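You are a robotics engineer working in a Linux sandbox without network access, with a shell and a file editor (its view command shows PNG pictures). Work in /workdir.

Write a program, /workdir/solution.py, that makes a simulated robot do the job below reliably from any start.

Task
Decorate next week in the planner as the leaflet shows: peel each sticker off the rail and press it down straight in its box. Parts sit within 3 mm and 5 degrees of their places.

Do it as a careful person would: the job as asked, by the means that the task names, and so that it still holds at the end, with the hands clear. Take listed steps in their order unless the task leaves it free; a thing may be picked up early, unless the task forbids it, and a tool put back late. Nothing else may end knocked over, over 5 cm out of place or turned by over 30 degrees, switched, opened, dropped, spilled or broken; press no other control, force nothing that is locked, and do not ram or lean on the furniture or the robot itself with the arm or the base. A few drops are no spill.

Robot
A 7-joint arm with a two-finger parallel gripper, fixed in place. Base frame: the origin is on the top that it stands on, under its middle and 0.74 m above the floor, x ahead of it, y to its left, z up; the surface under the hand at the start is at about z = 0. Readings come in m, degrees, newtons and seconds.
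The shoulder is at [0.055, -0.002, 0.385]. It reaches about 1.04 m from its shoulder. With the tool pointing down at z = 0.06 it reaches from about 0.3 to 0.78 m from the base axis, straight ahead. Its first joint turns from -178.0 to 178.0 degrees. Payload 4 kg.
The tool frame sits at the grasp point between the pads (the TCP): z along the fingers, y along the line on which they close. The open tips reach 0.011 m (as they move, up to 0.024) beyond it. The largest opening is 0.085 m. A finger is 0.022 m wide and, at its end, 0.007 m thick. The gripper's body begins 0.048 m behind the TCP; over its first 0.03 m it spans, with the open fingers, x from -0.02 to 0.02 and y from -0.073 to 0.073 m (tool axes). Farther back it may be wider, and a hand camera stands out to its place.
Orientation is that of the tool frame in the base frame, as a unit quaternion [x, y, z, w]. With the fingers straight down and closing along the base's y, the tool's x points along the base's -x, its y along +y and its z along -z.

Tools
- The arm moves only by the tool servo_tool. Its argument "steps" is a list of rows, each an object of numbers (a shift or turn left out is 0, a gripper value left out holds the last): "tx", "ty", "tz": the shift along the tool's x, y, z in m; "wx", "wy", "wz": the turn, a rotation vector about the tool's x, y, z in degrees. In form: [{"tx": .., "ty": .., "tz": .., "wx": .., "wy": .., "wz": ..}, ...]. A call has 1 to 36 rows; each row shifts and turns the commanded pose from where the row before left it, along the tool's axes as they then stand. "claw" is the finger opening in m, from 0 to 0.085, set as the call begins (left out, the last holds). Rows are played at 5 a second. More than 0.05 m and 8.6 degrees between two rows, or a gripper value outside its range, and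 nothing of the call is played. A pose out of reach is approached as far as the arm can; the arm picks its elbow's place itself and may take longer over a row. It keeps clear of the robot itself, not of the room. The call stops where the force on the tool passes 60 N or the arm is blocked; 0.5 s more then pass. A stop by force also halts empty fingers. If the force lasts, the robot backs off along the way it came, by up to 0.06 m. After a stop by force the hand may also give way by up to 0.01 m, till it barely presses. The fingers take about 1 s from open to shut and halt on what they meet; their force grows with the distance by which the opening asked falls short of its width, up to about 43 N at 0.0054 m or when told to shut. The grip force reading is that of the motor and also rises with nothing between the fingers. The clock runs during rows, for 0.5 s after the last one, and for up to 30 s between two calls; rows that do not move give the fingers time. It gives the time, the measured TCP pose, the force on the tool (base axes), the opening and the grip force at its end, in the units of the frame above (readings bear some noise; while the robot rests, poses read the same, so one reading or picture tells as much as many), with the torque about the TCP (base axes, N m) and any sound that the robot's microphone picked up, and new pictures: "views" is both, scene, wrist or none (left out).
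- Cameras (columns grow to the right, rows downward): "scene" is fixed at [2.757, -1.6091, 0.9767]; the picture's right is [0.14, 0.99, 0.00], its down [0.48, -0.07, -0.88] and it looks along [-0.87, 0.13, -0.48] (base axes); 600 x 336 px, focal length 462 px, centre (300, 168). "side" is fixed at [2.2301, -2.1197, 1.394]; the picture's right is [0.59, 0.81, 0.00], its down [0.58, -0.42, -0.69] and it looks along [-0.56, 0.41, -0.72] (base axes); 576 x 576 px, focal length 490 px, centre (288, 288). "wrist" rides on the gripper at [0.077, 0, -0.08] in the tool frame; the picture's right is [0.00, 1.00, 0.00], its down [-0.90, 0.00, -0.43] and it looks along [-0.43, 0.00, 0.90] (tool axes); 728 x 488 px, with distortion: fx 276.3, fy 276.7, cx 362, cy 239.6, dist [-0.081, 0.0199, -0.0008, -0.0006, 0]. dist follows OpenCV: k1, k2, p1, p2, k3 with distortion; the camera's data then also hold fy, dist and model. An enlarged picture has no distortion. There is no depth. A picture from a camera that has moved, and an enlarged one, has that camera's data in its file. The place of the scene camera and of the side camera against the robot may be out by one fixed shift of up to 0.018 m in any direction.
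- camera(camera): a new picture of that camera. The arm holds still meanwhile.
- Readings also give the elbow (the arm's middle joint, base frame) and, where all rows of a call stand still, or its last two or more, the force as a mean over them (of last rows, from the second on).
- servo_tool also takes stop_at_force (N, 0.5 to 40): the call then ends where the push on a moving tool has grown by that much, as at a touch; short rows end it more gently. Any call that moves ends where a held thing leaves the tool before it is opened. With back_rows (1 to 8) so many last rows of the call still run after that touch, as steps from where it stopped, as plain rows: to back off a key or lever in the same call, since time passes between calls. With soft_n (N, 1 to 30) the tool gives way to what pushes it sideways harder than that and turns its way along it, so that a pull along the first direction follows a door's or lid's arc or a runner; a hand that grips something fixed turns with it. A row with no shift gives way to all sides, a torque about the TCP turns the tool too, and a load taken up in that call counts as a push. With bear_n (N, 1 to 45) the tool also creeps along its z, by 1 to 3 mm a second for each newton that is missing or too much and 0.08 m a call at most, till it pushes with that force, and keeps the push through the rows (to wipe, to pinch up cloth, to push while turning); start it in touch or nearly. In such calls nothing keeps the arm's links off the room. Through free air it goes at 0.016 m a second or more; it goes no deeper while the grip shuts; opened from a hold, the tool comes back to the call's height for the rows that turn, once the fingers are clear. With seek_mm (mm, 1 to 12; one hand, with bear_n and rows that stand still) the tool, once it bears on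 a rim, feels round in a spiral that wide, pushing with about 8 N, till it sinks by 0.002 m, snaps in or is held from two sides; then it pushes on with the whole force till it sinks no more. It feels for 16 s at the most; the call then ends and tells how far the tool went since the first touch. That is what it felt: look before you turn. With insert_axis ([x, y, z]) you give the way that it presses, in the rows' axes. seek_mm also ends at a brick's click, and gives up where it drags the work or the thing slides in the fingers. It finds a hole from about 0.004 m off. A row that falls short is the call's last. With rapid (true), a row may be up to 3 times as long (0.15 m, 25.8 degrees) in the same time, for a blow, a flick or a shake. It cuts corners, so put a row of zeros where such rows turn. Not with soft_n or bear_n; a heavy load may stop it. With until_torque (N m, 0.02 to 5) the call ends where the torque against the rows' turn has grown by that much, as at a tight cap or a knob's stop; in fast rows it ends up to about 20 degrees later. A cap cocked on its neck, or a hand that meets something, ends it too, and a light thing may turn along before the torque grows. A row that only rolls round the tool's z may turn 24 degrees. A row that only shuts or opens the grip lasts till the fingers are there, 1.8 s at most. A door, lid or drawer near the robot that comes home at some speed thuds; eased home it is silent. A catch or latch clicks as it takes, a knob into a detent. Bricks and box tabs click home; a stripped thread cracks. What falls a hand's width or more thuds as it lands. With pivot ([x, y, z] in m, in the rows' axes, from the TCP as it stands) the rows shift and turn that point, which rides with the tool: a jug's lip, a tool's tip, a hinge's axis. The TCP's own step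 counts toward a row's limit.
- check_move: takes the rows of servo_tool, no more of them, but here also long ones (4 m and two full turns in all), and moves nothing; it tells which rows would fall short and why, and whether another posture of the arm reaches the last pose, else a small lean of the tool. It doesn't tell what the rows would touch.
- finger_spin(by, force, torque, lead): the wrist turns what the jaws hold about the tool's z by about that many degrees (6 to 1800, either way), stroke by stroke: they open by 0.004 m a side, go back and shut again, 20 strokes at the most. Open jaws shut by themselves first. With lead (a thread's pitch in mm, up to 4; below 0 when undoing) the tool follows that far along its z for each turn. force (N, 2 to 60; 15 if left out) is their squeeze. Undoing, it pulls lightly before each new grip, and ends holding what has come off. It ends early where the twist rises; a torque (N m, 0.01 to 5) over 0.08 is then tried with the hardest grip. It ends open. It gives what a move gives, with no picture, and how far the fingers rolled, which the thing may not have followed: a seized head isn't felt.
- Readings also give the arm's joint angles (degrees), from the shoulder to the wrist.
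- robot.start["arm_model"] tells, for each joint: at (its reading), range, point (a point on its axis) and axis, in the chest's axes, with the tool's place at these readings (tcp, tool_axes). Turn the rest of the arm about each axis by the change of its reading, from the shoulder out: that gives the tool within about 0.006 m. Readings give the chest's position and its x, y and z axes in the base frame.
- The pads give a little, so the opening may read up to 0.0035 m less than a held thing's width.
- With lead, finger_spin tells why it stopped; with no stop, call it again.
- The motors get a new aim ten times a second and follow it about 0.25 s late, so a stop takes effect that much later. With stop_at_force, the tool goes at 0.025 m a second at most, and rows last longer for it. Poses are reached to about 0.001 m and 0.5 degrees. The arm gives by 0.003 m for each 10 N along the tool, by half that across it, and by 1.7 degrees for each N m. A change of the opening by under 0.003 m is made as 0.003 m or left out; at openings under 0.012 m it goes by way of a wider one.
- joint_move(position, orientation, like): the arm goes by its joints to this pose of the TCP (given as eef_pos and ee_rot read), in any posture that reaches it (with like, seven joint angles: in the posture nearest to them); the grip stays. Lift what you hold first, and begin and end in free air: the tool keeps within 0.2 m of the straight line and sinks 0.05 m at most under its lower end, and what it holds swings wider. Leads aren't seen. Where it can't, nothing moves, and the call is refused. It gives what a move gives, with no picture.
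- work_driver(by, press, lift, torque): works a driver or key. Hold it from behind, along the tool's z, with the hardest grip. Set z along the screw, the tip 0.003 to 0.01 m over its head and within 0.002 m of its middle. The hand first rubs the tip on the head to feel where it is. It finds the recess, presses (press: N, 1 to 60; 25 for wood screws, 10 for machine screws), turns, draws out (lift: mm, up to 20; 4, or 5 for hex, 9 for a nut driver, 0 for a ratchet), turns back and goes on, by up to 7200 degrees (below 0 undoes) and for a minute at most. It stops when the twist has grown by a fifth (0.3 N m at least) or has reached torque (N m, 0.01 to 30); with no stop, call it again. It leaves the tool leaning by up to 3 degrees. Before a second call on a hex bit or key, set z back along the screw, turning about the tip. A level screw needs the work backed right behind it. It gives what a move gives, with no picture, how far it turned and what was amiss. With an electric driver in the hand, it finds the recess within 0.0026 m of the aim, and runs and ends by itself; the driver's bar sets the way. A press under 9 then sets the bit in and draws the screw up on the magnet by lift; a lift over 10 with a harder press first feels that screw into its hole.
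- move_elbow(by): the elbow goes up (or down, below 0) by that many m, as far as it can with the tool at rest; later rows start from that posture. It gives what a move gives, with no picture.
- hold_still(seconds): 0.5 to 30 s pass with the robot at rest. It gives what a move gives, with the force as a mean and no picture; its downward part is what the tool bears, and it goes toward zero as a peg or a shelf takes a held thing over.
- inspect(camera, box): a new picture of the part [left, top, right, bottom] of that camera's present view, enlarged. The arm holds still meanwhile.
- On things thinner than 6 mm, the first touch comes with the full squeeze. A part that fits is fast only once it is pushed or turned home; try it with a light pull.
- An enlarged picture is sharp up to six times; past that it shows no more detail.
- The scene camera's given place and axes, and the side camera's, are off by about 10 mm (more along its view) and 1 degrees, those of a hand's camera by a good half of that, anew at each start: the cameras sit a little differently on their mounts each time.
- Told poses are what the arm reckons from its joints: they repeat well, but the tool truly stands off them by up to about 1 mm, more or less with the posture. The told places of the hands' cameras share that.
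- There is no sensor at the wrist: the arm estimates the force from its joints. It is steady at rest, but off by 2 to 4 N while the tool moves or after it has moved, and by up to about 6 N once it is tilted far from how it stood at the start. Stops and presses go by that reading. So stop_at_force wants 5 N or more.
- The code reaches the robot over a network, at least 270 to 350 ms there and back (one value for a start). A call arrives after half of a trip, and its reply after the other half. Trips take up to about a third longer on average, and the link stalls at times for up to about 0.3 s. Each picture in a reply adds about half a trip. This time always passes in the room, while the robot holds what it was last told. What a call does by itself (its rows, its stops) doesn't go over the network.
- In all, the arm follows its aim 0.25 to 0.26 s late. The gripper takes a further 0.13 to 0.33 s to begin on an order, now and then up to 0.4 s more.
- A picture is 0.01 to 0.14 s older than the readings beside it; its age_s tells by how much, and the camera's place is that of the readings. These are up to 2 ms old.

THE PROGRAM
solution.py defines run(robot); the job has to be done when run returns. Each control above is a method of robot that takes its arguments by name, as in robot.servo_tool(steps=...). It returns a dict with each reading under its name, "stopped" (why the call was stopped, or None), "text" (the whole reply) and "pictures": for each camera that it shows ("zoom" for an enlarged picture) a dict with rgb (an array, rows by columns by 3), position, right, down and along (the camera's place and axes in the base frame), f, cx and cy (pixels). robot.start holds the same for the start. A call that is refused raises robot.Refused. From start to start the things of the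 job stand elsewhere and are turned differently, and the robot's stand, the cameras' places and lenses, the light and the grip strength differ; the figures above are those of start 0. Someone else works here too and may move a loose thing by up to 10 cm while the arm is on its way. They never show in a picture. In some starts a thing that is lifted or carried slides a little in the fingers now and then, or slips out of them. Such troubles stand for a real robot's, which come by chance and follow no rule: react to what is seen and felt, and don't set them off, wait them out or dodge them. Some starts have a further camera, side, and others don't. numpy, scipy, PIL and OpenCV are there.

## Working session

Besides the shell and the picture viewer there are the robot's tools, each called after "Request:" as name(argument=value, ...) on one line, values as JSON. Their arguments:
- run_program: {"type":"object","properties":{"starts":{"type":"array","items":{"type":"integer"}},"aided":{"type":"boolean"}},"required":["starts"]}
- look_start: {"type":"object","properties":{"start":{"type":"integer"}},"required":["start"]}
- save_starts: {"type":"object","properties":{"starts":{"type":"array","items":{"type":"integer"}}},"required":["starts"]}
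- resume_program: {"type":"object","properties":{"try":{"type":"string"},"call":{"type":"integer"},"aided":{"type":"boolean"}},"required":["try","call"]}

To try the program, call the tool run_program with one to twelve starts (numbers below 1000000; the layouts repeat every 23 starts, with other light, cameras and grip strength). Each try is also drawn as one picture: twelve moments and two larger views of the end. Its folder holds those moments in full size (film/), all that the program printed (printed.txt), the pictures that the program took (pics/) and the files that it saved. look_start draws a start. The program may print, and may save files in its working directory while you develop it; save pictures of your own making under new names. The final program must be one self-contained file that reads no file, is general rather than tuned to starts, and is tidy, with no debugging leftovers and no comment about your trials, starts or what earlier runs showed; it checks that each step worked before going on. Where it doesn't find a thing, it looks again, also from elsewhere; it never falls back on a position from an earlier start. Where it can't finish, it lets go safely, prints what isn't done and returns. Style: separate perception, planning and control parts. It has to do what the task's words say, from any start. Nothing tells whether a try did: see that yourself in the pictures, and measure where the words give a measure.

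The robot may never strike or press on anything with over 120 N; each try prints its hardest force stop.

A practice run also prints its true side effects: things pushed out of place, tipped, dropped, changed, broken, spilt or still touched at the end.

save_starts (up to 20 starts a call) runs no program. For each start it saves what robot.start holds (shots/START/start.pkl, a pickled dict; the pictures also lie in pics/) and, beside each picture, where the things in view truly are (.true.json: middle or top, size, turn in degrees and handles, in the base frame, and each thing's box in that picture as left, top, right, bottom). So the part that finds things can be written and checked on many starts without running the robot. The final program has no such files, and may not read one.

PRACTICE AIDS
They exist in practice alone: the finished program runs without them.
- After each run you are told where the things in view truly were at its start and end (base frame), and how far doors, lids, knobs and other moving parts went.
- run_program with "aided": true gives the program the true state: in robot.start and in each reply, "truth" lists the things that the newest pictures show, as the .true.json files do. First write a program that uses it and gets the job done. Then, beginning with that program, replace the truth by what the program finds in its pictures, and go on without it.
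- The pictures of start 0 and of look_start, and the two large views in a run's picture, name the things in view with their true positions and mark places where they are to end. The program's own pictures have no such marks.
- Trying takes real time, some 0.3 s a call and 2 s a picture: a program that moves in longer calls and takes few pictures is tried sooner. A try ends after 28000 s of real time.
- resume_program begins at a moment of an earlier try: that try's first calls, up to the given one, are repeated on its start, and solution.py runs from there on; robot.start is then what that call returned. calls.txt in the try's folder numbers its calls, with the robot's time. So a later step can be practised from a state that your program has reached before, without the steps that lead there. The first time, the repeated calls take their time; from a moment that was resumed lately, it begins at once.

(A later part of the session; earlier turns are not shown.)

```bash
cd /workdir; cat src/a_head.py src/b_things.py src/c_view.py
```

```text
"""Decorate the planner as the leaflet shows.

The file has four parts: geometry and what is known of the things, perception (pictures to places),
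planning (places to tool poses) and control (moves, checks and the job itself).
All lengths are in metres, all angles in degrees unless a name says otherwise.
"""
import itertools
from dataclasses import dataclass

import cv2
import numpy as np
from scipy.optimize import least_squares, linear_sum_assignment
from scipy.spatial.transform import Rotation


# ======================================================================================================
# Geometry
# ======================================================================================================

def frame(rotation, origin=(0.0, 0.0, 0.0)):
    pose = np.eye(4)
    pose[:3, :3] = rotation
    pose[:3, 3] = origin
    return pose


def shift(x=0.0, y=0.0, z=0.0):
    return frame(np.eye(3), (x, y, z))


def turn(axis, degrees):
    i, j = {"x": (1, 2), "y": (2, 0), "z": (0, 1)}[axis]
    cos, sin = np.cos(np.radians(degrees)), np.sin(np.radians(degrees))
    pose = np.eye(4)
    pose[i, i], pose[i, j], pose[j, i], pose[j, j] = cos, -sin, sin, cos
    return pose


def level(x, y, z, yaw):
    return shift(x, y, z) @ turn("z", yaw)


def nudge(values):
    """A frame from a shift and a rotation vector (radians)."""
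    return frame(Rotation.from_rotvec(values[3:6]).as_matrix(), values[:3])


def inverse(pose):
    return frame(pose[:3, :3].T, -pose[:3, :3].T @ pose[:3, 3])


def apply(pose, points):
    return np.asarray(points, float) @ pose[:3, :3].T + pose[:3, 3]


def yaw_of(pose):
    return float(np.degrees(np.arctan2(pose[1, 0], pose[0, 0])))


def apart(a, b):
    """Distance and angle between two frames."""
    angle = Rotation.from_matrix(a[:3, :3].T @ b[:3, :3]).magnitude()
    return float(np.linalg.norm(a[:3, 3] - b[:3, 3])), float(np.degrees(angle))


def within(error, bounds):
    """Whether a small frame stays within a (distance, angle) of no change at all."""
    return bool(np.all(np.less(apart(np.eye(4), error), bounds)))


def flattened(pose, height):
    return level(*pose[:2, 3], height, yaw_of(pose))


def between(a, b, share):
    rotation = Rotation.from_matrix(a[:3, :3].T @ b[:3, :3]).as_rotvec() * share
    return frame(a[:3, :3] @ Rotation.from_rotvec(rotation).as_matrix(), a[:3, 3] + (b[:3, 3] - a[:3, 3]) * share)


def subdivide(start, goals, step, angle):
    """Poses along straight lines through the goals, at most a step and an angle apart."""
    poses = []
    for goal in goals:
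        distance, rotation = apart(start, goal)
        count = max(1, int(np.ceil(max(distance / step, rotation / angle))))
        poses += [between(start, goal, (i + 1) / count) for i in range(count)]
        start = goal
    return poses


def inside(points, size):
    """Which points lie over a rectangle of this size around the origin."""
    return (np.abs(points[..., :2]) < np.divide(size, 2)).all(-1)


def plane_grid(half_x, half_y, pitch):
    """Points of the plane z = 0 around its origin, laid out as the pixels of an upright picture."""
    columns, rows = round(half_x / pitch), round(half_y / pitch)
    x, y = np.meshgrid(np.arange(-columns, columns + 1) * pitch, np.arange(rows, -rows - 1, -1) * pitch)
    return np.stack([x, y, np.zeros_like(x)], -1)


# ======================================================================================================
# What is known of the things
# ======================================================================================================

# The planner's frame lies on the open pages, at the middle of the spiral, with y toward the headings.
PAGE_HEIGHT = 0.020
PAGES_HALF = (0.187, 0.113)
SPIRAL_HALF_WIDTH, SPIRAL_RISE = 0.016, 0.018
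MAT_HALF_LENGTH = 0.36
COLUMNS = (-0.1645, -0.1240, -0.0835, -0.0430, 0.0430, 0.0835, 0.1240, 0.1645)
HEADINGS = ("NOTES", "MON", "TUE", "WED", "THU", "FRI", "SAT", "SUN")
ROWS = (0.0643, 0.0103, -0.0437)
STRIP_ROW = -0.0899
TALL, WIDE, SMALL = (0.038, 0.048), (0.078, 0.032), (0.038, 0.032)

# The rail's frame lies on its top, at the middle of its front edge. The planner lies loose before it.
RAIL_FROM_PLANNER = shift(0.0, 0.160, 0.059)
RAIL_HALF_LENGTH, RAIL_DEPTH = 0.345, 0.04

# The leaflet's frame lies on its face, at the middle of the pictured planner.
LEAFLET_LEAN, LEAFLET_MIDDLE_HEIGHT, LEAFLET_SCALE = 60.0, 0.128, 1.037
LEAFLET_BEHIND_RAIL = 0.22

# The fingers' shut ends lie this far beyond the TCP.
TIP_REACH = 0.024
PAD_HALF_WIDTH = 0.011


@dataclass(frozen=True)
class Box:
    name: str
    x: float
    y: float
    size: tuple

    @property
    def place(self):
        return shift(self.x, self.y)

    @property
    def outline(self):
        """Half the width and height of the printed outline."""
        return self.size[0] / 2 + (0.00065 if self.size == WIDE else 0.0004), self.size[1] / 2 + 0.0003

    def covers(self, points, margin=0.0):
        return inside(points - (self.x, self.y, 0), np.add(self.size, 2 * margin))


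@dataclass(eq=False)
class Sticker:
    size: tuple
    place: np.ndarray  # where it sits, in the rail's frame
    look: np.ndarray  # its face, with white paper as the measure of brightness
    box: Box = None


BOXES = [Box(f"{heading} row {row + 1}", x, y, TALL)
         for heading, x in zip(HEADINGS, COLUMNS) for row, y in enumerate(ROWS)]
BOXES += [Box(f"{HEADINGS[i]}-{HEADINGS[i + 1]} strip", (COLUMNS[i] + COLUMNS[i + 1]) / 2, STRIP_ROW, WIDE) for i in (1, 4, 6)]
BOXES += [Box("WED strip", COLUMNS[3], STRIP_ROW, SMALL)]


def gripper_blocks(opening):
    """The gripper as convex blocks, each given by its corners in the tool frame."""
    g = opening / 2
    sections = [  # per block: (z, half size in x, inner y, outer y) at its two ends
        [(TIP_REACH, 0.011, g, g + 0.0068), (-0.014, 0.011, g, g + 0.0068)],
        [(0.020, 0.0075, g, g + 0.0125), (-0.022, 0.0135, g, g + 0.016)],
        [(-0.012, 0.0195, g, g + 0.012), (-0.070, 0.0195, 0.0, g / 3 + 0.022)],
        [(-0.018, 0.0135, g + 0.010, g + 0.031), (-0.066, 0.0135, 0.02, g / 2 + 0.064)],
        [(-0.066, 0.0135, 0.0, g / 3 + 0.064), (-0.077, 0.0135, 0.0, g / 3 + 0.063)],
        [(-0.077, 0.0195, 0.0, 0.058), (-0.095, 0.0195, 0.0, 0.04)],
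    ]
    return [np.array([(sx * half, side * y, z) for z, half, inner, outer in ends for sx in (-1, 1) for y in (inner, outer)])
            for ends in sections for side in (-1, 1)]


# ======================================================================================================
# Perception
# ======================================================================================================

class Mount:
    """How the wrist camera truly sits against its told place."""

    def __init__(self):
        self.values = np.zeros(6)

    @property
    def error(self):
        return nudge(self.values)


class View:
    """A picture that can be read at points in space."""

    def __init__(self, picture, mount=None, tool=None, opening=0.0):
        self.rgb = np.asarray(picture["rgb"], np.float32)
        u, _, vt = np.linalg.svd(np.column_stack([picture["right"], picture["down"], picture["along"]]))
        self.told = frame(u @ vt, picture["position"])
        self.focal = np.array([picture["f"], picture.get("fy", picture["f"])], float)
        self.centre = np.array([picture["cx"], picture["cy"]], float)
        self.distortion = np.array(picture.get("dist", np.zeros(5)), float)
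        self.mount = mount or Mount()
        self.tool = tool
        self.clear = self._clear_of_gripper(opening)

    @property
    def pose(self):
        return self.told @ self.mount.error

    def pixels(self, points):
        local = apply(inverse(self.pose), points)
        depth = np.maximum(local[..., 2], 1e-3)
        x, y = np.clip(local[..., 0] / depth, -4, 4), np.clip(local[..., 1] / depth, -4, 4)
        k1, k2, p1, p2, k3 = self.distortion
        r2 = x * x + y * y
        gain = 1 + r2 * (k1 + r2 * (k2 + r2 * k3))
        bent = np.stack([x * gain + 2 * p1 * x * y + p2 * (r2 + 2 * x * x),
                         y * gain + p1 * (r2 + 2 * y * y) + 2 * p2 * x * y], -1)
        return np.where(local[..., 2:] > 1e-3, bent * self.focal + self.centre, -1e4)

    def read(self, points):
        """Colours at a 2D array of points, and whether the picture shows each point."""
        uv = self.pixels(points).astype(np.float32)
        return (cv2.remap(self.rgb, uv, None, cv2.INTER_LINEAR, borderMode=cv2.BORDER_REPLICATE),
                cv2.remap(self.clear, uv, None, cv2.INTER_NEAREST) > 0)

    def pixel_size(self, points):
        return np.linalg.norm(np.asarray(points) - self.pose[:3, 3], axis=-1) / self.focal[0]

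    def slant_pixel_size(self, points):
        """How far a pixel stretches over a level surface at these points."""
        rays = np.asarray(points) - self.pose[:3, 3]
        return self.pixel_size(points) * np.linalg.norm(rays, axis=-1) / np.abs(rays[..., 2])

    def _clear_of_gripper(self, opening):
        """The gripper hides what its pads may cover, and what looks black where the rest of it may be."""
        def widened(mask, share):
            size = 2 * round(self.focal[0] * share) + 1
            return cv2.dilate(mask.astype(np.uint8), np.ones((size, size), np.uint8))

        def outline(blocks):
            mask = np.zeros(self.rgb.shape[:2], np.uint8)
            for block in blocks:
                cv2.fillConvexPoly(mask, cv2.convexHull(np.round(self.pixels(apply(self.tool, block))).astype(np.int32)), 1)
            return widened(mask, 0.015 if self.mount.values.any() else 0.05)

        hidden = np.zeros(self.rgb.shape[:2], np.uint8)
        if self.tool is not None:
            blocks = gripper_blocks(opening)
            black = cv2.blur(self.rgb, (3, 3)).max(-1) < 0.36 * np.percentile(self.rgb, 97)
            hidden = outline(blocks[:2]) | outline(blocks) & widened(black, 0.007)
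        hidden[:2], hidden[-2:], hidden[:, :2], hidden[:, -2:] = 1, 1, 1, 1
        return 1 - hidden
```

```bash
cd /workdir; cat src/d_search.py
```

```text
def tone(rgb, pitch=None):
    """Log brightness and two log colour ratios: a change of light or colour cast only adds to them."""
    r, g, b = np.moveaxis(np.log(np.asarray(rgb, np.float32) + 12), -1, 0)
    return np.stack([(r + g + b) / 7.5, r - g, b - (r + g) / 2], -1)


def ink(rgb, pitch):
    """How much darker each pixel is than the paper around it, up to the darkness of a printed line."""
    grey = rgb.mean(-1)
    size = 2 * round(0.004 / pitch) + 1
    paper = cv2.morphologyEx(grey, cv2.MORPH_CLOSE, np.ones((size, size), np.uint8))
    return cv2.GaussianBlur(np.minimum(1 - grey / (paper + 1), 0.35), (0, 0), 1.0)[..., None]


def whiteness(rgb, pitch):
    return np.log(rgb.min(-1, keepdims=True) + 12)


class Pattern:
    """The expected look of a flat thing, to be searched for in a view."""

    HIDDEN = -1.0  # the score of a place of which the view shows too little

    def __init__(self, rgb, mask, pitch, describe):
        self.pitch, self.describe = pitch, describe
        self.features = describe(rgb.astype(np.float32), pitch)
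        self.mask = mask.astype(np.float32)
        self.half = (np.array(mask.shape[::-1]) - 1) / 2 * pitch

    def scores(self, rgb, shown, least_share):
        """Normalised correlation at every offset, over the pixels that the view shows."""
        def slide(a, b):
            return cv2.matchTemplate(a, b, cv2.TM_CCORR)

        shown = shown.astype(np.float32)
        count = np.maximum(slide(shown, self.mask), 1)
        product = power = own_power = 0
        for seen, own in zip(np.moveaxis(self.describe(rgb, self.pitch), -1, 0), np.moveaxis(self.features, -1, 0)):
            seen, own = seen - seen.mean(), own - own.mean()
            seen_sum, own_sum = slide(seen * shown, self.mask), slide(shown, own * self.mask)
            product = product + slide(seen * shown, own * self.mask) - seen_sum * own_sum / count
            power = power + slide(seen * seen * shown, self.mask) - seen_sum ** 2 / count
            own_power = own_power + slide(shown, own * own * self.mask) - own_sum ** 2 / count
        share = count / self.mask.sum()
        score = product / np.sqrt(np.maximum(power, 0.1 * own_power).clip(1e-6) * own_power.clip(1e-6))
        return np.where(share >= least_share, score * share ** 0.2, self.HIDDEN)

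    def find(self, view, planes, reach, least_share=0.5):
        """The best (score, frame) within a reach (x, y) of the origins of the given planes."""
        grid = plane_grid(self.half[0] + reach[0], self.half[1] + reach[1], self.pitch)
        best = (self.HIDDEN, planes[0])
        for plane in planes:
            scores = self.scores(*view.read(apply(plane, grid)), least_share)
            row, column = np.unravel_index(np.argmax(scores), scores.shape)
            if scores[row, column] > best[0]:
                x, y = column - (scores.shape[1] - 1) / 2, (scores.shape[0] - 1) / 2 - row
                best = (float(scores[row, column]), plane @ shift(x * self.pitch, y * self.pitch))
        return best


def turned(pose, yaws):
    return [pose @ turn("z", yaw) for yaw in yaws]


class Print:
    """The printed lines of the planner's pages."""

    PITCH, HALF = 0.0001, (0.2, 0.12)
    PAPER, LINE, BAND = (220, 220, 220), (105, 110, 120), (85, 100, 150)

    def __init__(self):
        columns, rows = (2 * round(half / self.PITCH) + 1 for half in self.HALF)
        sheet = np.full((rows, columns, 3), self.PAPER, np.uint8)
        for box in BOXES:
            w, h = box.outline
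            cv2.rectangle(sheet, self._pixel(box.x - w, box.y + h), self._pixel(box.x + w, box.y - h), self.LINE, 4)
            if box.size == TALL:
                cv2.rectangle(sheet, self._pixel(box.x - w, box.y + h + 0.0023),
                              self._pixel(box.x + w, box.y + h + 0.0007), self.BAND, -1)
        self.levels = [sheet]
        for _ in range(5):
            self.levels.append(cv2.pyrDown(self.levels[-1]))

    def _pixel(self, x, y):
        return round((x + self.HALF[0]) / self.PITCH), round((self.HALF[1] - y) / self.PITCH)

    def read(self, points, blur):
        """Colours at a 2D array of page points, as blurred as pixels of that size show them."""
        index = int(np.clip(round(np.log2(blur / self.PITCH)), 0, len(self.levels) - 1))
        uv = (points[..., :2] * (1, -1) + self.HALF) / (self.PITCH * 2 ** index)
        return cv2.remap(self.levels[index], uv.astype(np.float32), None, cv2.INTER_LINEAR,
                         borderMode=cv2.BORDER_REPLICATE).astype(np.float32)


PRINT = Print()


def on_pages(points):
    x, y = np.abs(points[..., 0]), np.abs(points[..., 1])
    return (x > SPIRAL_HALF_WIDTH) & (x < PAGES_HALF[0]) & (y < PAGES_HALF[1])


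def covered(points, boxes, margin):
    hidden = np.zeros(points.shape[:-1], bool)
    for box in boxes:
        hidden |= box.covers(points, margin)
    return hidden


def mat_pattern(pitch, half_length, filled=()):
    """White pages between two ends of a green mat, but for the boxes that hold a sticker."""
    grid = plane_grid(half_length, PAGES_HALF[1] - 0.01, pitch)
    rgb = np.where(on_pages(grid)[..., None], (200, 203, 206), (50, 85, 75))
    return Pattern(cv2.GaussianBlur(rgb.astype(np.float32), (0, 0), 0.8), ~covered(grid, filled, 0.005), pitch, tone)


def everything(points):
    return np.ones(points.shape[:-1], bool)


def grid_pattern(filled, pitch=0.0015, part=everything):
    """The boxes of the pages, but for those that hold a sticker; part(points) tells what of them to go by."""
    grid = plane_grid(PAGES_HALF[0], PAGES_HALF[1], pitch)
    x, y = np.abs(grid[..., 0]), grid[..., 1]
    mask = (x > 0.022) & (x < 0.18) & (y > -0.108) & (y < 0.092) & part(grid)
    return Pattern(PRINT.read(grid, pitch), mask & ~covered(grid, filled, 0.003), pitch, ink)


@dataclass
class LineMarks:
    """Where a view shows printed lines: rays from the camera, and the lines that they should meet."""
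    told: np.ndarray
    rays: np.ndarray
    points: np.ndarray
    normals: np.ndarray
    spread: np.ndarray

    def misses(self, page, mount_error):
        camera = inverse(page) @ self.told @ mount_error
        directions = self.rays @ camera[:3, :3].T
        hits = camera[:3, 3] - directions * (camera[2, 3] / directions[:, 2])[:, None]
        return ((hits - self.points) * self.normals).sum(1)

    def both_ways(self):
        """How many marks there are on the scarcer of the two line directions."""
        upright = int((np.abs(self.normals[:, 0]) > 0.5).sum())
        return min(upright, len(self.normals) - upright)


def line_probes():
    """Middles and normals of short pieces of the boxes' left, right and upper lines."""
    probes = set()
    for box in BOXES:
        w, h = box.outline
        for side, share in itertools.product((-1, 1), (-0.45, 0.45)):
            x = np.clip(box.x + side * (w + 0.00085), 0.005 - PAGES_HALF[0], PAGES_HALF[0] - 0.005)
            probes.add((round(x, 5), round(box.y + share * h, 4), 1, 0))
        for x in np.arange(-w + 0.01, w, 0.0195):
            probes.add((round(box.x + x, 4), round(box.y + h, 4), 0, 1))
            if box.size != TALL:
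                probes.add((round(box.x + x, 4), round(box.y - h, 4), 0, 1))
    probes = np.array(sorted(probes))
    zeros = np.zeros((len(probes), 1))
    return np.hstack([probes[:, :2], zeros]), np.hstack([probes[:, 2:], zeros])


def mark_lines(view, page, filled, reach):
    """Find each printed line within a reach of where the page's frame puts it."""
    step, half_width = 0.0002, 18
    points, normals = line_probes()
    slack = round(reach / step)
    across = np.arange(-half_width - slack, half_width + slack + 1) * step
    tangents = normals[:, [1, 0, 2]]
    spots = (points[:, None, None] + normals[:, None, None] * across[None, None, :, None]
             + tangents[:, None, None] * np.linspace(-0.006, 0.006, 9)[None, :, None, None])
    flat = spots.reshape(-1, len(across), 3)
    colours, shown = view.read(apply(page, flat))
    shown = (shown & ~covered(flat, filled, 0.0003)).reshape(len(points), -1).all(1)
    profiles = np.log(colours.mean(-1) + 5).reshape(spots.shape[:3]).mean(1)
    slope = np.linspace(-1, 1, 2 * half_width + 1)
    slope /= np.linalg.norm(slope)

    def detrend(rows):
        rows = rows - rows.mean(-1, keepdims=True)
        return rows - (rows @ slope)[..., None] * slope

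    kept, offsets, spread = [], [], []
    for i in np.flatnonzero(shown):
        pixel = 0.001 / np.linalg.norm(np.subtract(*view.pixels(apply(page, [points[i], points[i] + 0.001 * normals[i]]))))
        own = PRINT.read(spots[i, 4:5], pixel * 0.7).mean(-1)
        own = detrend(np.log(cv2.GaussianBlur(own, (0, 0), 0.4 * pixel / step)[0, slack:len(across) - slack] + 5))
        windows = detrend(np.lib.stride_tricks.sliding_window_view(profiles[i], len(own)))
        gains = windows @ own / (own @ own)
        scores = gains * np.linalg.norm(own) / (np.linalg.norm(windows, axis=1) + 1e-6)
        k = int(np.argmax(np.where((gains > 0.3) & (gains < 2.5), scores * np.minimum(gains, 1), -1)))
        if 0 < k < len(scores) - 1 and scores[k] > 0.8 and 0.3 < gains[k] < 2.5:
            kept.append(i)
            offsets.append((peak_of(gains, k) - slack) * step)
            spread.append(0.0001 + 0.15 * pixel)
    found = apply(inverse(view.pose) @ page, points[kept] + normals[kept] * np.array(offsets)[:, None])
    return LineMarks(view.told, found, points[kept], normals[kept], np.array(spread))


def peak_of(values, index):
    """The place, finer than one sample, of the peak at or beside an index."""
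    index = int(np.clip(index - 1 + np.argmax(values[index - 1:index + 2]), 1, len(values) - 2))
    before, middle, after = values[index - 1:index + 2]
    return index + float(np.clip((after - before) / (2 * max(2 * middle - before - after, 1e-9)), -1, 1))


def fit_page(view, page, filled, reaches=(0.004, 0.0015)):
    """The page's frame as this view shows it and the marks used, or (None, None) with too few lines."""
    marks = None
    for reach in reaches:
        marks = mark_lines(view, page, filled, reach)
        if marks.both_ways() < 2 or len(marks.rays) < 8:
            return None, None

        def misfit(values):
            misses = marks.misses(page @ nudge(values), view.mount.error) / marks.spread
            return np.r_[misses, values[2:5] / (0.001, 0.003, 0.003)]

        fit = least_squares(misfit, np.zeros(6), loss="soft_l1", x_scale=0.001)
        page = page @ nudge(fit.x)
    return (page, marks) if np.median(np.abs(fit.fun[:-3])) < 2 else (None, None)
```

```bash
cd /workdir; cat src/e_find.py
```

```text
def guess_planner(view, around, reach):
    """(score, frame) of the likeliest planner on its mat; the frame may be half a turn out."""
    planes = turned(shift(*around, PAGE_HEIGHT), range(0, 180, 6))
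    return mat_pattern(0.012, MAT_HALF_LENGTH - 0.03).find(view, planes, (reach, reach), 0.4)


def find_planner(view, guess, filled, reach=0.05, yaws=range(-6, 7)):
    """The planner's frame near a guess, with the marks that show it, or (None, None)."""
    score, page = grid_pattern(filled).find(view, turned(guess, yaws), (reach, reach), 0.2)
    return fit_page(view, page, filled) if score > 0.55 else (None, None)


def spot_planner(view, around, filled):
    """The planner's frame wherever a view from above shows it, or None."""
    _, guess = guess_planner(view, around, 0.36)
    return find_planner(view, guess, filled, 0.05, [*range(-8, 9), *range(172, 189)])[0]


def track_planner(view, page, filled):
    """The planner's frame as a near view shows it, or None unless it lies about where it did."""
    def sharp(points):
        points = apply(page, points)
        return view.read(points)[1] & (view.slant_pixel_size(points) < 0.0014)

    _, rough = mat_pattern(0.004, PAGES_HALF[0] + 0.05, filled).find(view, [page], (0.11, 0.0), 0.1)
    score, near = grid_pattern(filled, 0.001, sharp).find(view, turned(page, range(-3, 4)), (0.016, 0.016), 0.5)
    if score < 0.55 or apart(rough, page)[0] > 0.022:
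        return None
    return fit_page(view, near, filled, (0.002, 0.0015))[0]


def calibrate(all_marks, page):
    """The mount's error and the planner's frame that best explain several views, and the misfit in metres."""
    def unpack(values):
        own = [nudge(part) for part in values[10:].reshape(-1, 6)]
        return nudge(values[:6]), level(*values[6:10]), own

    def misfit(values):
        error, planner, own = unpack(values)
        misses = [marks.misses(planner @ drift, error) / marks.spread for marks, drift in zip(all_marks, own)]
        drifts = values[10:].reshape(-1, 6) / ([0.0004] * 3 + [0.001] * 3)
        priors = [values[:6] / ([0.005] * 3 + [0.01] * 3), [(values[8] - PAGE_HEIGHT) / 0.0006], drifts.ravel()]
        return np.concatenate(misses + priors)

    start = np.r_[np.zeros(6), page[:2, 3], PAGE_HEIGHT, yaw_of(page), np.zeros(6 * len(all_marks))]
    scale = np.where(np.arange(len(start)) == 9, 0.1, 0.001)
    fit = least_squares(misfit, least_squares(misfit, start, x_scale=scale).x, x_scale=scale, loss="soft_l1")
    return fit.x[:6], unpack(fit.x)[1], float(np.abs(fit.x[10:].reshape(-1, 6)[:, :3]).max())


def learn_mount(mount, views, page):
    """Set the mount's error from views of the empty pages; return the planner's frame, or None if they disagree.
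    Each round reads the views better than the one before."""
    for rounds_done in range(3):
        all_marks = [marks for view in views if (marks := find_planner(view, page, [])[1])]
        if len(all_marks) < 3:
            break
        mount.values, page, misfit = calibrate(all_marks, page)
        if rounds_done and len(all_marks) > 3 and misfit < 0.002:
            return page
    mount.values = np.zeros(6)
    return None


LOOK_PITCH, LOOK_WHITE = 0.00025, 200.0
LEAST_SIGHT, SIGHT_FOR_TURN = 40e-6, 220e-6  # areas of a sticker that tell its place, and its turn too


def read_face(view, place, size, white):
    """A sticker's face in the view, scaled so that the given white reads as LOOK_WHITE."""
    rgb, shown = view.read(apply(place, plane_grid(size[0] / 2, size[1] / 2, LOOK_PITCH)))
    return rgb * (LOOK_WHITE / white), bool(shown.all())


def rail_pattern(pitch, part):
    """The rail's white bar against the darker things around it; part(x, y) tells what of it to go by."""
    grid = plane_grid(RAIL_HALF_LENGTH + 0.03, RAIL_DEPTH / 2 + 0.015, pitch)
    bar = (np.abs(grid[..., :2]) < (RAIL_HALF_LENGTH, RAIL_DEPTH / 2)).all(-1, keepdims=True)
    rgb = np.where(bar, (210, 210, 210), (130, 130, 130)).astype(np.float32)
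    return Pattern(cv2.GaussianBlur(rgb, (0, 0), 0.8), part(np.abs(grid[..., 0]), grid[..., 1]), pitch, whiteness)


def find_rail(view, guess):
    """The rail's frame near a guess, or None unless the view shows both of its ends."""
    stages = [(0.004, lambda x, y: x >= 0, range(-20, 21), (0.13, 0.12), 0.6, 0.35),  # the whole bar
              (0.001, lambda x, y: y > 0.011, np.arange(-2, 2.1, 0.2), (0.002, 0.012), 0.4, 0.6),  # its far edge
              (0.001, lambda x, y: (y > 0.011) & (x > RAIL_HALF_LENGTH - 0.03), [0], (0.08, 0.001), 0.8, 0.6)]  # its far corners
    middle = guess @ shift(0, RAIL_DEPTH / 2)
    for pitch, part, yaws, reach, least_share, least_score in stages:
        score, middle = rail_pattern(pitch, part).find(view, turned(middle, yaws), reach, least_share)
        if score < least_score:
            return None
    return middle @ shift(0, -RAIL_DEPTH / 2)


def rail_white(view, place):
    """The colour of the bare rail behind a sticker."""
    rgb, _ = view.read(apply(place @ shift(0, 0.030), plane_grid(0.015, 0.001, 0.001)))
    return np.maximum(np.median(rgb, (0, 1)), 1)


def fit_outline(view, guess, size, reach):
    """The frame near a guess at which a rectangle of this size lies best on colour edges."""
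    def best(planes, reach, pitch):
        w, h = round(size[0] / 2 / pitch), round(size[1] / 2 / pitch)
        upright, across = np.zeros((2, 2 * h + 1, 2 * w + 1), np.float32)
        upright[:, [0, -1]], across[[0, -1]] = 1, 1
        grid, found = plane_grid(size[0] / 2 + reach, size[1] / 2 + reach, pitch), []
        for plane in planes:
            rgb, shown = view.read(apply(plane, grid))
            rise, run = (np.sqrt(np.linalg.norm(part, axis=-1)) * shown
                         for part in np.gradient(cv2.GaussianBlur(tone(rgb), (0, 0), 1.0), axis=(0, 1)))
            scores = (cv2.matchTemplate(run.astype(np.float32), upright, cv2.TM_CCORR)
                      + cv2.matchTemplate(rise.astype(np.float32), across, cv2.TM_CCORR))
            row, column = np.unravel_index(np.argmax(scores), scores.shape)
            x, y = column - (scores.shape[1] - 1) / 2, (scores.shape[0] - 1) / 2 - row
            found.append((scores[row, column], plane @ shift(x * pitch, y * pitch)))
        return max(found, key=lambda item: item[0])[1]

    rough = best(turned(guess, np.arange(-6, 6.1, 1.5)), reach, 0.0005)
    return best(turned(rough, np.arange(-1.2, 1.3, 0.3)), 0.001, 0.0002)


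def find_stickers(view, rail):
    """The stickers on the part of the rail that the view shows."""
    strip = plane_grid(RAIL_HALF_LENGTH - 0.005, 0.002, 0.001)
    xs = strip[0, :, 0]
    front, front_shown = view.read(apply(rail @ shift(0, 0.010), strip))
    back, back_shown = view.read(apply(rail @ shift(0, RAIL_DEPTH - 0.006), strip))
    shown = (front_shown & back_shown & view.read(apply(rail @ shift(0, -0.022), strip))[1]).all(0)
    bare = cv2.blur(tone(back), (15, 5)).mean(0)
    taken = (np.linalg.norm(tone(front) - bare, axis=-1).mean(0) > 0.14) & shown
    taken = cv2.morphologyEx(np.pad(taken, 9).astype(np.uint8), cv2.MORPH_CLOSE, np.ones(9, np.uint8)).ravel()
    stickers = []
    for first, last in np.flatnonzero(np.diff(taken)).reshape(-1, 2) - 8:
        size = min((TALL, WIDE), key=lambda size: abs(size[0] - (last - first) * 0.001))
        if abs(size[0] - (last - first) * 0.001) > 0.009 or not shown[max(first - 3, 0):last + 3].all():
            continue
        place = fit_outline(view, rail @ shift(xs[first:last].mean(), 0.003), size, 0.006)
        look, whole = read_face(view, place, size, rail_white(view, place))
        if whole:
            stickers.append(Sticker(size, inverse(rail) @ place, look))
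    return stickers


def likeness(a, b):
    """How well the designs of two faces agree, from -1 to 1, allowing for a small shift."""
    a, b = (cv2.GaussianBlur(tone(look), (0, 0), 4) for look in (a, b))
    return float(cv2.matchTemplate(a, b[14:-14, 14:-14], cv2.TM_CCOEFF_NORMED).max())


def find_on_rail(view, rail, sticker):
    """The sticker's frame and face near its known place on the rail, or (None, None)."""
    place = fit_outline(view, rail @ sticker.place, sticker.size, 0.006)
    look, whole = read_face(view, place, sticker.size, rail_white(view, place))
    return (place, look) if whole and likeness(look, sticker.look) > 0.35 else (None, None)


class Face:
    """A sticker on white paper, to be read like a view at points of its own frame."""

    def __init__(self, sticker, blur):
        rgb = np.pad(sticker.look, ((24, 24), (24, 24), (0, 0)), constant_values=LOOK_WHITE)
        self.rgb = cv2.GaussianBlur(rgb.astype(np.float32), (0, 0), blur / LOOK_PITCH)

    def read(self, points):
        uv = (points[..., :2] * (1, -1) / LOOK_PITCH + (np.array(self.rgb.shape[1::-1]) - 1) / 2).astype(np.float32)
        return cv2.remap(self.rgb, uv, None, cv2.INTER_LINEAR, borderMode=cv2.BORDER_REPLICATE), np.ones(uv.shape[:2], bool)


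def match_face(view, place, sticker, part, searches):
    """Find a sticker near a place, going by part(points) of that place as far as the view shows it, in searches
    of (pitch, yaws, reach). Return the score, its frame against the place, and the area of it that is in sight."""
    score, offset = Pattern.HIDDEN, np.eye(4)
    for pitch, yaws, reach in searches:
        grid = plane_grid(*(np.divide(sticker.size, 2) + 0.004), pitch)
        rgb, shown = view.read(apply(place, grid))
        mask = shown & part(grid)
        area = (mask & inside(grid, sticker.size)).sum() * pitch ** 2
        if area < LEAST_SIGHT:
            return Pattern.HIDDEN, np.eye(4), area
        face = Face(sticker, 0.5 * max(view.pixel_size(place[:3, 3]), pitch))
        planes = turned(inverse(offset), yaws if area > SIGHT_FOR_TURN else [0])
        score, place_on_face = Pattern(rgb, mask, pitch, tone).find(face, planes, (reach, reach))
        offset = inverse(place_on_face)
    return score, offset, area


def is_on_rail(view, place, sticker):
    """Whether what the fingers leave in sight of a sticker agrees with its sitting at this place."""
    def over_white(points):
        return inside(points, sticker.size) | (points[..., 1] > 0)

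    score, _, area = match_face(view, place, sticker, over_white, [(0.001, [0], 0.003)])
    return score > 0.4 or area < SIGHT_FOR_TURN


def offset_in_box(view, page, sticker, filled, part):
    """The frame of a sticker on the page against its box, going by part(points) of the box; None if it is not there.
    A sticker that the gripper hides is taken to lie true."""
    def in_question(points):
        return part(points) & ~covered(apply(sticker.box.place, points), set(filled) - {sticker.box}, 0.002)

    searches = (0.001, range(-12, 13, 2), 0.012), (LOOK_PITCH, np.arange(-2, 2.1, 0.4), 0.0015)
    score, offset, _ = match_face(view, page @ sticker.box.place, sticker, in_question, searches)
    return offset if score > 0.6 or score == Pattern.HIDDEN else None


def colour_gap(a, b):
    """How unlike two faces are in colour and in coarse design."""
    def coarse(look):
        return tone(cv2.resize(look[8:-8, 8:-8], (3, 3), interpolation=cv2.INTER_AREA))

    return float(np.linalg.norm(coarse(a) - coarse(b), axis=-1).mean())


def leaflet_pattern(pitch):
    """The pictured planner's mauve cover around its two white pages."""
    fine = plane_grid(0.205, 0.135, pitch)
    points = fine / LEAFLET_SCALE
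    x, y = np.abs(points[..., 0]), np.abs(points[..., 1])
    rgb = np.full(fine.shape, (178, 178, 172), np.float32)
    rgb[(x < 0.1915) & (y < 0.12)] = (160, 122, 138)
    rgb[(x > 0.009) & (x < PAGES_HALF[0]) & (y < PAGES_HALF[1])] = (180, 186, 194)
    mask = (x < 0.022) | (x > 0.185) | (y > 0.107) | (points[..., 1] > 0.09)
    return Pattern(cv2.GaussianBlur(rgb, (0, 0), 0.6), mask, pitch, tone)


def find_leaflet(view, rail):
    """The frame of the leaflet behind the rail, or None."""
    def leaning(foot, yaws, depths):
        return [foot @ turn("z", yaw) @ shift(0, depth) @ turn("x", LEAFLET_LEAN) for yaw in yaws for depth in depths]

    face = rail @ shift(0, LEAFLET_BEHIND_RAIL)
    stages = [(0.007, np.arange(-40, 41, 8), np.arange(-0.2, 0.23, 0.025), (0.3, 0.014)),
              (0.004, np.arange(-9, 10, 3), np.arange(-0.032, 0.033, 0.008), (0.024, 0.008)),
              (0.002, np.arange(-2, 3), np.arange(-0.008, 0.009, 0.004), (0.008, 0.004))]
    for pitch, yaws, depths, reach in stages:
        foot = level(*face[:2, 3], LEAFLET_MIDDLE_HEIGHT, yaw_of(face))
        score, face = leaflet_pattern(pitch).find(view, leaning(foot, yaws, depths), reach, 0.55)
    return face if score > 0.6 else None


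def read_leaflet(view, face):
    """The faces that the leaflet shows, by box, or None if the view misses part of it."""
    face = face @ np.diag([LEAFLET_SCALE, LEAFLET_SCALE, 1, 1])
    looks = {}
    for box in BOXES:
        looks[box], whole = read_face(view, face @ box.place, box.size, LOOK_WHITE)
        if not whole:
            return None
    insides = {box: cv2.GaussianBlur(look[16:-16, 16:-16], (0, 0), 4) for box, look in looks.items()}
    means = {box: inside.mean((0, 1)) for box, inside in insides.items()}
    usual = tone(np.median(list(means.values()), 0))
    empty = [box for box in BOXES if np.percentile(np.linalg.norm(tone(insides[box]) - usual, axis=-1), 70) < 0.165]
    if not empty:
        return None
    pictured = {}
    for box in BOXES:
        if box not in empty:
            nearest = sorted(empty, key=lambda other: np.hypot(other.x - box.x, other.y - box.y))[:3]
            pictured[box] = looks[box] * (LOOK_WHITE / np.mean([means[other] for other in nearest], 0))
    return pictured


def assign_boxes(stickers, pictured):
    """Give each sticker the box in which the leaflet shows it; return the boxes left without one."""
    def match(sticker, box):
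        return likeness(sticker.look, pictured[box]) - colour_gap(sticker.look, pictured[box]) if sticker.size == box.size else -9.0

    boxes = list(pictured)
    matches = np.array([[match(sticker, box) for box in boxes] for sticker in stickers]).reshape(len(stickers), len(boxes))
    for sticker in stickers:
        sticker.box = None
    for i, j in zip(*linear_sum_assignment(matches, maximize=True)):
        if matches[i, j] > 0.12:
            stickers[i].box = boxes[j]
    return [box for box in boxes if all(sticker.box != box for sticker in stickers)]
```

```bash
cd /workdir; cat src/f_arm.py src/g_plan.py
```

```text
# ======================================================================================================
# Planning
# ======================================================================================================

class ArmModel:
    """The arm's kinematics. Postures are in degrees."""

    def __init__(self, start):
        model, axes = start["arm_model"], np.array(start["chest axes"]).T
        self.home = np.array(model["at"], float)
        self.limits = np.array(model["range"], float)
        self.points = np.array(model["point"]) @ axes.T + start["chest position"]
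        self.axes = np.array(model["axis"]) @ axes.T
        self.axes /= np.linalg.norm(self.axes, axis=1)[:, None]
        self.tool = frame(Rotation.from_quat(start["ee_rot"]).as_matrix(), start["eef_pos"])
        self.shoulder, elbow, wrist = self.points[[1, 3, 5]]
        self.upper_arm, self.forearm = np.linalg.norm(elbow - self.shoulder), np.linalg.norm(wrist - elbow)
        self.wrist_in_tool = apply(inverse(self.tool), wrist)

    def forward(self, posture):
        """The tool's frame, and a point on each joint's axis with its direction."""
        steps = Rotation.from_rotvec(self.axes * (posture - self.home)[:, None], degrees=True).as_matrix()
        rotation, origin, points, axes = np.eye(3), np.zeros(3), np.zeros((7, 3)), np.zeros((7, 3))
        for i, step in enumerate(steps):
            points[i], axes[i] = rotation @ self.points[i] + origin, rotation @ self.axes[i]
            rotation = rotation @ step
            origin = points[i] - rotation @ self.points[i]
        return frame(rotation, origin) @ self.tool, points, axes

    def solve(self, goal, posture):
        """The posture near the given one that reaches a goal, whatever the joints' ranges; or None."""
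        for _ in range(40):
            tool, points, axes = self.forward(posture)
            error = np.r_[goal[:3, 3] - tool[:3, 3], 0.3 * Rotation.from_matrix(goal[:3, :3] @ tool[:3, :3].T).as_rotvec()]
            if np.linalg.norm(error) < 5e-4:
                return posture
            jacobian = np.vstack([np.cross(axes, tool[:3, 3] - points).T, 0.3 * axes.T])
            step = jacobian.T @ np.linalg.solve(jacobian @ jacobian.T + 1e-4 * np.eye(6), error)
            posture = posture + np.degrees(step * min(1, 0.5 / np.abs(step).max()))
        return None

    def elbow_bend(self, goal):
        a, b = self.upper_arm, self.forearm
        span = np.linalg.norm(apply(goal, self.wrist_in_tool) - self.shoulder)
        return float(np.degrees(np.arccos(np.clip((span * span - a * a - b * b) / (2 * a * b), -1, 1))))

    def reach_strain(self, goal):
        """The strain that a pose puts on the elbow, however the other joints stand."""
        bend = self.elbow_bend(goal)
        return max(0.0, (40 - bend) / 22, (bend - self.limits[3, 1] + 20) / 16)

    def postures(self, goal):
        """The two postures with the elbow up that reach a goal, one for each way of the wrist."""
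        if self.reach_strain(goal) > 1:
            return []
        wrist = apply(goal, self.wrist_in_tool) - self.shoulder
        a, b, c = self.upper_arm, self.forearm, np.linalg.norm(wrist)
        lean = np.arccos(wrist[2] / c) - np.arccos((a * a + c * c - b * b) / (2 * a * c))
        posture = np.array([np.degrees(np.arctan2(wrist[1], wrist[0])), np.degrees(lean), 0, self.elbow_bend(goal), 0, 0, 0])
        for _ in range(2):  # aim the tool by the wrist's three joints
            tool, _, axes = self.forward(posture)
            along, across = np.sign(axes[6] @ tool[:3, 2]) * goal[:3, 2], np.cross(axes[5], axes[4])
            posture[4] += np.degrees(np.arctan2(along @ np.cross(axes[4], across), along @ across))
            posture[5] = np.degrees(np.arccos(np.clip(along @ axes[4], -1, 1)))
            tool, _, axes = self.forward(posture)
            posture[6] += np.degrees(np.arctan2(np.cross(tool[:3, 0], goal[:3, 0]) @ axes[6], tool[:3, 0] @ goal[:3, 0]))
        posture = self.solve(goal, posture)
        if posture is None:
            return []
        flipped = posture * (1, 1, 1, 1, 1, -1, 1) + (0, 0, 0, 0, 180, 0, 180)
        return [(way + 180) % 360 - 180 for way in (posture, flipped)]

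    def strain(self, posture):
        """0 for an easy posture, 1 for one that is as near to a joint's end as is wise."""
        room = np.minimum(posture - self.limits[:, 0], self.limits[:, 1] - posture).min()
        return max(0.0, (20 - room) / 16, (40 - posture[3]) / 22, 0.3 * (1 - abs(posture[5]) / 20))


class Room:
    """What the arm must keep clear of, as boxes."""

    # Spheres (x, y, z, radius) in the tool frame around the gripper's body, the wrist and the camera.
    BULK = np.array([(0, 0, -0.11, 0.045), (0, 0, -0.15, 0.048), (0, 0, -0.2, 0.052), (0, 0, -0.26, 0.055),
                     (0.075, -0.03, -0.095, 0.025), (0.075, 0.03, -0.095, 0.025), (0.06, 0, -0.14, 0.045)])
    LEAFLET_TOP = 0.28

    def __init__(self, model, page=None, rail=None, stickers=()):
        self.model = model
        base = shift(*(model.points[0, :2] - (0.06, 0)))
        spans = [(base, (-0.1, -0.135, 0), (0.125, 0.216, 0.105)),  # the robot's stand
                 (base, (-0.08, 0.13, 0), (-0.01, 0.2, 1.5)),  # the post on it
                 (base, (-1, -2, 0), (-0.16, 2, 2))]  # the wall behind it
        if page is None:
            spans.append((np.eye(4), (-2, -2, -1), (2, 2, self.LEAFLET_TOP)))
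        else:
            spans += [(page, (-2, -2, -1), (2, 2, -0.003)),
                      (page, (-SPIRAL_HALF_WIDTH, -0.115, -1), (SPIRAL_HALF_WIDTH, 0.115, 0.01)),
                      (page, (-0.009, -0.115, -1), (0.009, 0.115, SPIRAL_RISE)),
                      (rail, (-RAIL_HALF_LENGTH, 0, -1), (RAIL_HALF_LENGTH, RAIL_DEPTH, 0)),
                      (rail, (-0.36, RAIL_DEPTH + 0.035, -1), (0.36, 0.5, self.LEAFLET_TOP - rail[2, 3])),
                      (rail, (-2, 0.36, -1), (2, 2, 2))]  # the wall behind the leaflet
            spans += [(rail @ sticker.place, (-sticker.size[0] / 2, -sticker.size[1] / 2, -0.002),
                       (sticker.size[0] / 2, sticker.size[1] / 2, 0.002)) for sticker in stickers]
        self.frames = np.array([inverse(pose @ shift(*np.add(low, high) / 2)) for pose, low, high in spans])
        self.halves = np.array([np.subtract(high, low) / 2 for _, low, high in spans])
        self.fingers = {}

    def _distance(self, points):
        local = np.einsum("bij,pj->bpi", self.frames[:, :3, :3], points) + self.frames[:, None, :3, 3]
        beyond = np.abs(local) - self.halves[:, None]
        return (np.linalg.norm(np.maximum(beyond, 0), axis=-1) + np.minimum(beyond.max(-1), 0)).min(0)

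    def gap(self, posture, opening=0.0):
        """The least distance between the arm and the room, or between the hand and the arm."""
        if opening not in self.fingers:
            self.fingers[opening] = np.vstack([np.linspace(block[:4], block[4:], 7).reshape(-1, 3)
                                               for block in gripper_blocks(opening)])
        tool, joints, _ = self.model.forward(posture)
        hand = apply(tool, np.vstack([self.fingers[opening], self.BULK[:, :3]]))
        radii = np.r_[np.zeros(len(self.fingers[opening])), self.BULK[:, 3]]
        forearm = np.linspace(joints[3], joints[5], 5)
        trunk = np.vstack([np.linspace(joints[1] - (0, 0, 0.28), joints[1], 6), np.linspace(joints[1], joints[3], 7)])
        own = np.linalg.norm(hand[:, None] - trunk, axis=-1).min(1) - radii - 0.07
        return float(min((self._distance(hand) - radii).min(), self._distance(forearm).min() - 0.06, own.min()))

    def rate(self, posture, legs, limit=1.0):
        """The greatest strain along straight moves through (goal, opening) legs; infinite if they fail."""
        worst, pose = self.model.strain(posture), self.model.forward(posture)[0]
        for goal, opening in legs:
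            for pose in subdivide(pose, [goal], 0.06, 15):
                posture = self.model.solve(pose, posture)
                if posture is None or self.gap(posture, opening) < 0.001:
                    return np.inf
                worst = max(worst, self.model.strain(posture))
                if worst > limit:
                    return np.inf
        return worst

    def route(self, start, goal):
        """Postures through which the joints can go from one posture to another in free air, or None."""
        def raised(posture, share):
            return posture + share * (np.array([0, 10, 0, 75, 0, 0, 0]) - posture) * (0, 1, 1, 1, 0, 0, 0)

        def sweep(a, b):
            return np.linspace(a, b, 2 + int(np.abs(b - a).max() / 5))

        def detours():
            yield []
            for share in (0.2, 0.4, 0.7, 1.0):
                yield [raised(start, share), raised(goal, share)]
            chance, (low, high) = np.random.default_rng(0), (self.model.limits + (5, -5)).T
            for spread in np.linspace(0.3, 1.0, 300):
                yield [np.clip(raised(end, chance.uniform(0, spread)) + spread * chance.normal(0, (35, 15, 0, 20, 40, 30, 40)), low, high)
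                       for end in (start, goal)]

        least = min(0.04, self.gap(start) - 0.004, self.gap(goal) - 0.004)
        for detour in detours():
            stops = [start, *detour, goal]
            if all(self.gap(posture) > least for posture in itertools.chain(detour, *map(sweep, stops, stops[1:]))):
                return [posture for a, b in zip(stops, stops[1:])
                        for posture in np.linspace(a, b, 2 + int(np.abs(b - a)[:6].max() / 60))[1:]]
        return None


# The wrist camera's place in the tool frame, and a direction from it in which nothing hides the view.
CAMERA_IN_TOOL = np.array([0.077, 0.0, -0.08])
CLEAR_SIGHT = np.array([-0.14, 0.0, 0.99])


def sighting(rotation, point, distance):
    """The tool pose of this orientation from which the camera sees a point at that distance."""
    return frame(rotation, np.asarray(point) - rotation @ (CAMERA_IN_TOOL + CLEAR_SIGHT * distance))


def plan_view(room, posture, point, distance, direction, across=None):
    """A posture near the given one from which the camera sees a point, as near as can be to a wished
    direction of sight and with the picture's long side along a wished axis; or None."""
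    options = []
    for tilt, swing, roll in itertools.product((0, 15, 30, 45, 60), range(0, 360, 30), range(0, 360, 20)):
        if tilt == 0 and swing:
            continue
        rotation = (turn("z", swing) @ turn("y", 180 - tilt) @ turn("z", roll))[:3, :3]
        pose = sighting(rotation, point, distance)
        if room.model.reach_strain(pose) < 1:
            off_sight = np.degrees(np.arccos(np.clip(rotation @ CLEAR_SIGHT @ direction, -1, 1)))
            off_axis = 0 if across is None else np.degrees(np.arccos(min(abs(rotation[:, 1] @ across), 1)))
            options.append(((off_sight + 0.7 * off_axis) / 40, pose))
    best = (np.inf, None)
    for cost, pose in sorted(options, key=lambda option: option[0]):
        if cost > best[0]:
            break
        for candidate in room.model.postures(pose):
            strain = room.model.strain(candidate)
            total = cost + strain + np.abs(candidate - posture).max() / 400
            if strain < 1 and total < best[0] and room.gap(candidate) > 0.03:
                best = (total, candidate)
    return best[1]


def middle_slope(tilt, far):
    """The slope of a springy strip's middle piece between a held piece and a far piece that rests on its edge."""
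    middle = far
    for _ in range(8):
        a, b = np.cos(np.radians([middle, far]))
        middle = (tilt * b + far * (a + b)) / (a + 2 * b)
    return middle


class Hold:
    """A way to pinch a sticker by one end and to roll it off the rail and onto the page.

    The sticker is taken as a strip that runs along y from the held end and bends in three stiff pieces.
    heading: the strip's turn against the sticker; skew: the fingers' turn against the strip, in its plane;
    side: on which side of the fingers the camera is.
    """

    LOOSE, PARTED = 0.005, 0.013  # openings of the fingers: to see whether the sticker stays, and to let it go
    HOVER = 8.0  # a slope of the far piece at which its glue does not yet touch

    def __init__(self, size, heading, skew, side):
        self.strip, self.skew = turn("z", heading), skew
        self.width, self.length = size if size == TALL else size[::-1]
        self.piece = self.length / 3
        self.bend = -self.piece / 2
        along = np.array([np.sin(np.radians(skew)), np.cos(np.radians(skew)), 0])
        across = side * np.array([along[1], -along[0], 0])
        pad = (np.linspace(-1, 1, 45)[:, None, None] * PAD_HALF_WIDTH * across
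               - np.linspace(0, 0.035, 71)[:, None] * along).reshape(-1, 3)
        y = self.bend - 0.006 - pad[:, 1].max()
        if size == TALL:  # the pinched patch is centred on the end piece
            x = -pad[pad[:, 1] + y > -self.length / 2, 0].mean()
        else:  # it lies on the part of the end piece that stands out over the rail's edge
            front = -np.sign(heading)
            x = front * (0.005 - (front * pad[:, 0]).min())
            y = min(y, self.bend - 0.010 - pad[np.abs(pad[:, 0] + x) < self.width / 2, 1].max())
        self.grip = frame(np.column_stack([across, np.cross(along, across), along]), (x, y, 0) - TIP_REACH * along)

    def opening(self, tilt):
        """The opening with which fingers at this tilt pass over and under the flat end piece."""
        return 2 * (self.piece * np.sin(np.radians(tilt)) + 0.004)

    def pose(self, place, tilt, along=0.0, up=0.0):
        """The tool pose with the held piece tilted about the first bend, and that bend shifted from its flat place."""
        return place @ self.strip @ shift(0, self.bend + along, up) @ turn("x", -tilt) @ shift(0, -self.bend) @ self.grip

    def bent(self, place, tilt, middle, far, height=0.0):
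        """The tool pose with the pieces at these slopes and the far edge that high over its place."""
        slopes = np.radians([middle, far])
        return self.pose(place, tilt, self.piece * (2 - np.cos(slopes).sum()), self.piece * np.sin(slopes).sum() + height)

    def hanging(self, place, tilt, height):
        return self.bent(place, tilt, tilt, tilt, height)

    def rolling(self, place, tilt):
        """Tool poses from the first touch of the far edge till the far piece hovers."""
        return [self.bent(place, tilt, middle_slope(tilt, far), far) for far in np.linspace(tilt, self.HOVER, 7)]

    def seating(self, place, tilt):
        """Tool poses from there till all but the held piece lies flat."""
        return ([self.bent(place, tilt, middle_slope(tilt, far), far) for far in (self.HOVER, self.HOVER / 2)]
                + [self.bent(place, tilt, middle, 0) for middle in np.linspace(middle_slope(tilt, 0), 0, 4)])

    def before(self, place, tilt):
        """The tool pose in front of the rail from which the open fingers slide over the sticker's end."""
        return shift(*(place[:3, :3] @ (0, -0.013 if self.length == TALL[1] else -0.02, 0))) @ self.pose(place, tilt)

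    def leaving(self, place, tilt):
        """Tool poses that draw the parted fingers off the sticker's end, and then up."""
        return [self.pose(place, tilt, -1.25 * self.piece, up) for up in (0.002, 0.06)]

    def slack(self, tilt):
        """How far the sticker slides out of the fingers as they shut on it at this tilt."""
        return shift(*apply(self.strip, (0, 0.0085 * np.sin(np.radians(tilt)) ** 4, 0)))

    def lying(self, points):
        """Which points of the sticker's frame lie on the page, clear of the fingers, while the end is held."""
        return apply(inverse(self.strip), points)[..., 1] > self.bend + 0.3 * self.piece

    def dab_points(self):
        """Two points on each piece in the sticker's frame, from the far edge to the held end."""
        return [apply(self.strip, (side * (-1) ** i * self.width / 4, (1 - i) * self.piece, 0))
                for i in range(3) for side in (-1, 1)]


@dataclass
class Plan:
    hold: Hold
    pick_tilt: float
    lay_tilt: float
    posture: np.ndarray = None  # at the first pose of the legs

    def legs(self, source, target):
        """The main tool poses from the rail, or with no source from the air, to the page, each with the fingers' opening."""
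        hold, pick, lay, legs = self.hold, self.pick_tilt, self.lay_tilt, []
        if source is not None:
            before = hold.before(source, pick)
            legs += [(pose, hold.opening(pick)) for pose in (shift(z=0.05) @ before, before, hold.pose(source, pick))]
            legs += [(hold.hanging(source, pick, 0.025), 0.0)]
        legs += [(pose, 0.0) for pose in (hold.hanging(target, lay, 0.08), hold.hanging(target, lay, 0.0), hold.pose(target, lay))]
        return legs + [(pose, hold.PARTED) for pose in hold.leaving(target, lay)]


def holds_for(size, tried=()):
    """(cost, hold) for the ways to pinch a sticker of this size. The plainer and the less tried, the cheaper;
    a skew that brings the camera down toward the page costs more."""
    if size == TALL:
        holds = [(skew / 120, Hold(size, 0, side * skew, side))
                 for skew in (0, 8, 15, 18, 21, 25, 30, 38, 45, 50, 55, 60) for side in (1, -1)]
    else:
        holds = [(abs(skew - 8) / 120 + (side != end) * skew / 40, Hold(size, 90 * end, end * skew, side))
                 for skew in (4, 8, 14, 22, 32, 44) for end in (1, -1) for side in (1, -1) if side == end or skew < 10]
    return [(cost + 0.3 * sum(np.allclose(hold.grip, other.grip) for other in tried), hold) for cost, hold in holds]


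def plans_for(size, holds):
    """(cost, plan) for the ways to carry a sticker with these (cost, hold)s."""
    if size == TALL:
        picks = [(0.0, 35), (0.15, 45), (0.15, 26), (0.4, 55), (0.4, 18)]
        lays = [(0.0, 68), (0.2, 76), (0.3, 62), (0.45, 84)]
    else:
        picks = [(0.0, 35), (0.15, 45), (0.1, 26), (0.25, 18)]
        lays = [(0.0, 64), (0.1, 72), (0.15, 56), (0.35, 50), (0.25, 80), (0.4, 86)]
    return [(a + b + c, Plan(hold, pick, lay)) for (a, hold), (b, pick), (c, lay) in itertools.product(holds, picks, lays)]


def plan_sticker(room, posture, source, target, plans):
    """The plan with which the arm can best bring a sticker from the rail to its box, or None."""
    options = []
    for cost, plan in plans:
        legs = plan.legs(source, target)
        strain = max(room.model.reach_strain(goal) for goal, _ in legs)
        if strain < 1:
            options.append((cost + strain, cost, plan, legs))
    best = (np.inf, None)
    for least, cost, plan, legs in sorted(options, key=lambda option: option[0]):
        if least > best[0] - 0.05:
            break
        for candidate in room.model.postures(legs[0][0]):
            known = cost + np.abs(candidate - posture).max() / 2000
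            total = known + room.rate(candidate, legs, min(1.0, best[0] - known))
            if total < best[0]:
                best, plan.posture = (total, plan), candidate
    return best[1]


def dab_pose(rotation, point):
    """The tool pose of this orientation with the lowest part of the shut fingertips on a point."""
    corners = np.array([(x, y, TIP_REACH) for x in (-PAD_HALF_WIDTH, PAD_HALF_WIDTH) for y in (-0.0065, 0.0065)]) @ rotation.T
    weights = np.exp((corners[:, 2].min() - corners[:, 2]) / 0.001)
    return frame(rotation, point - weights @ corners / weights.sum())


def plan_dabs(room, posture, hold, place):
    """A posture from which the camera sees a lying sticker and the shut fingers can go on to press it down,
    as upright as can be; or None."""
    outward = np.cross(place[:3, 3] - room.model.shoulder, (0, 0, 1))
    outward /= np.linalg.norm(outward)
    best = (np.inf, None)
    for lean, spin in itertools.product((0, 10, -10, 20, 30, 40), (0, 180)):
        if abs(lean) / 40 > best[0]:
            break
        rotation = (nudge(np.r_[0, 0, 0, outward * np.radians(lean)]) @ place @ hold.strip @ turn("z", spin) @ turn("x", 180))[:3, :3]
        dabs = [dab_pose(rotation, point) for point in apply(place, hold.dab_points())]
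        legs = [(pose, 0.0) for pose in [shift(z=0.02) @ dabs[0]] + dabs]
        for candidate in room.model.postures(sighting(rotation, place[:3, 3], 0.17)):
            cost = abs(lean) / 40 + np.abs(candidate - posture).max() / 1000 + room.rate(candidate, legs)
            if cost < best[0]:
                best = (cost, candidate)
    return best[1]
```

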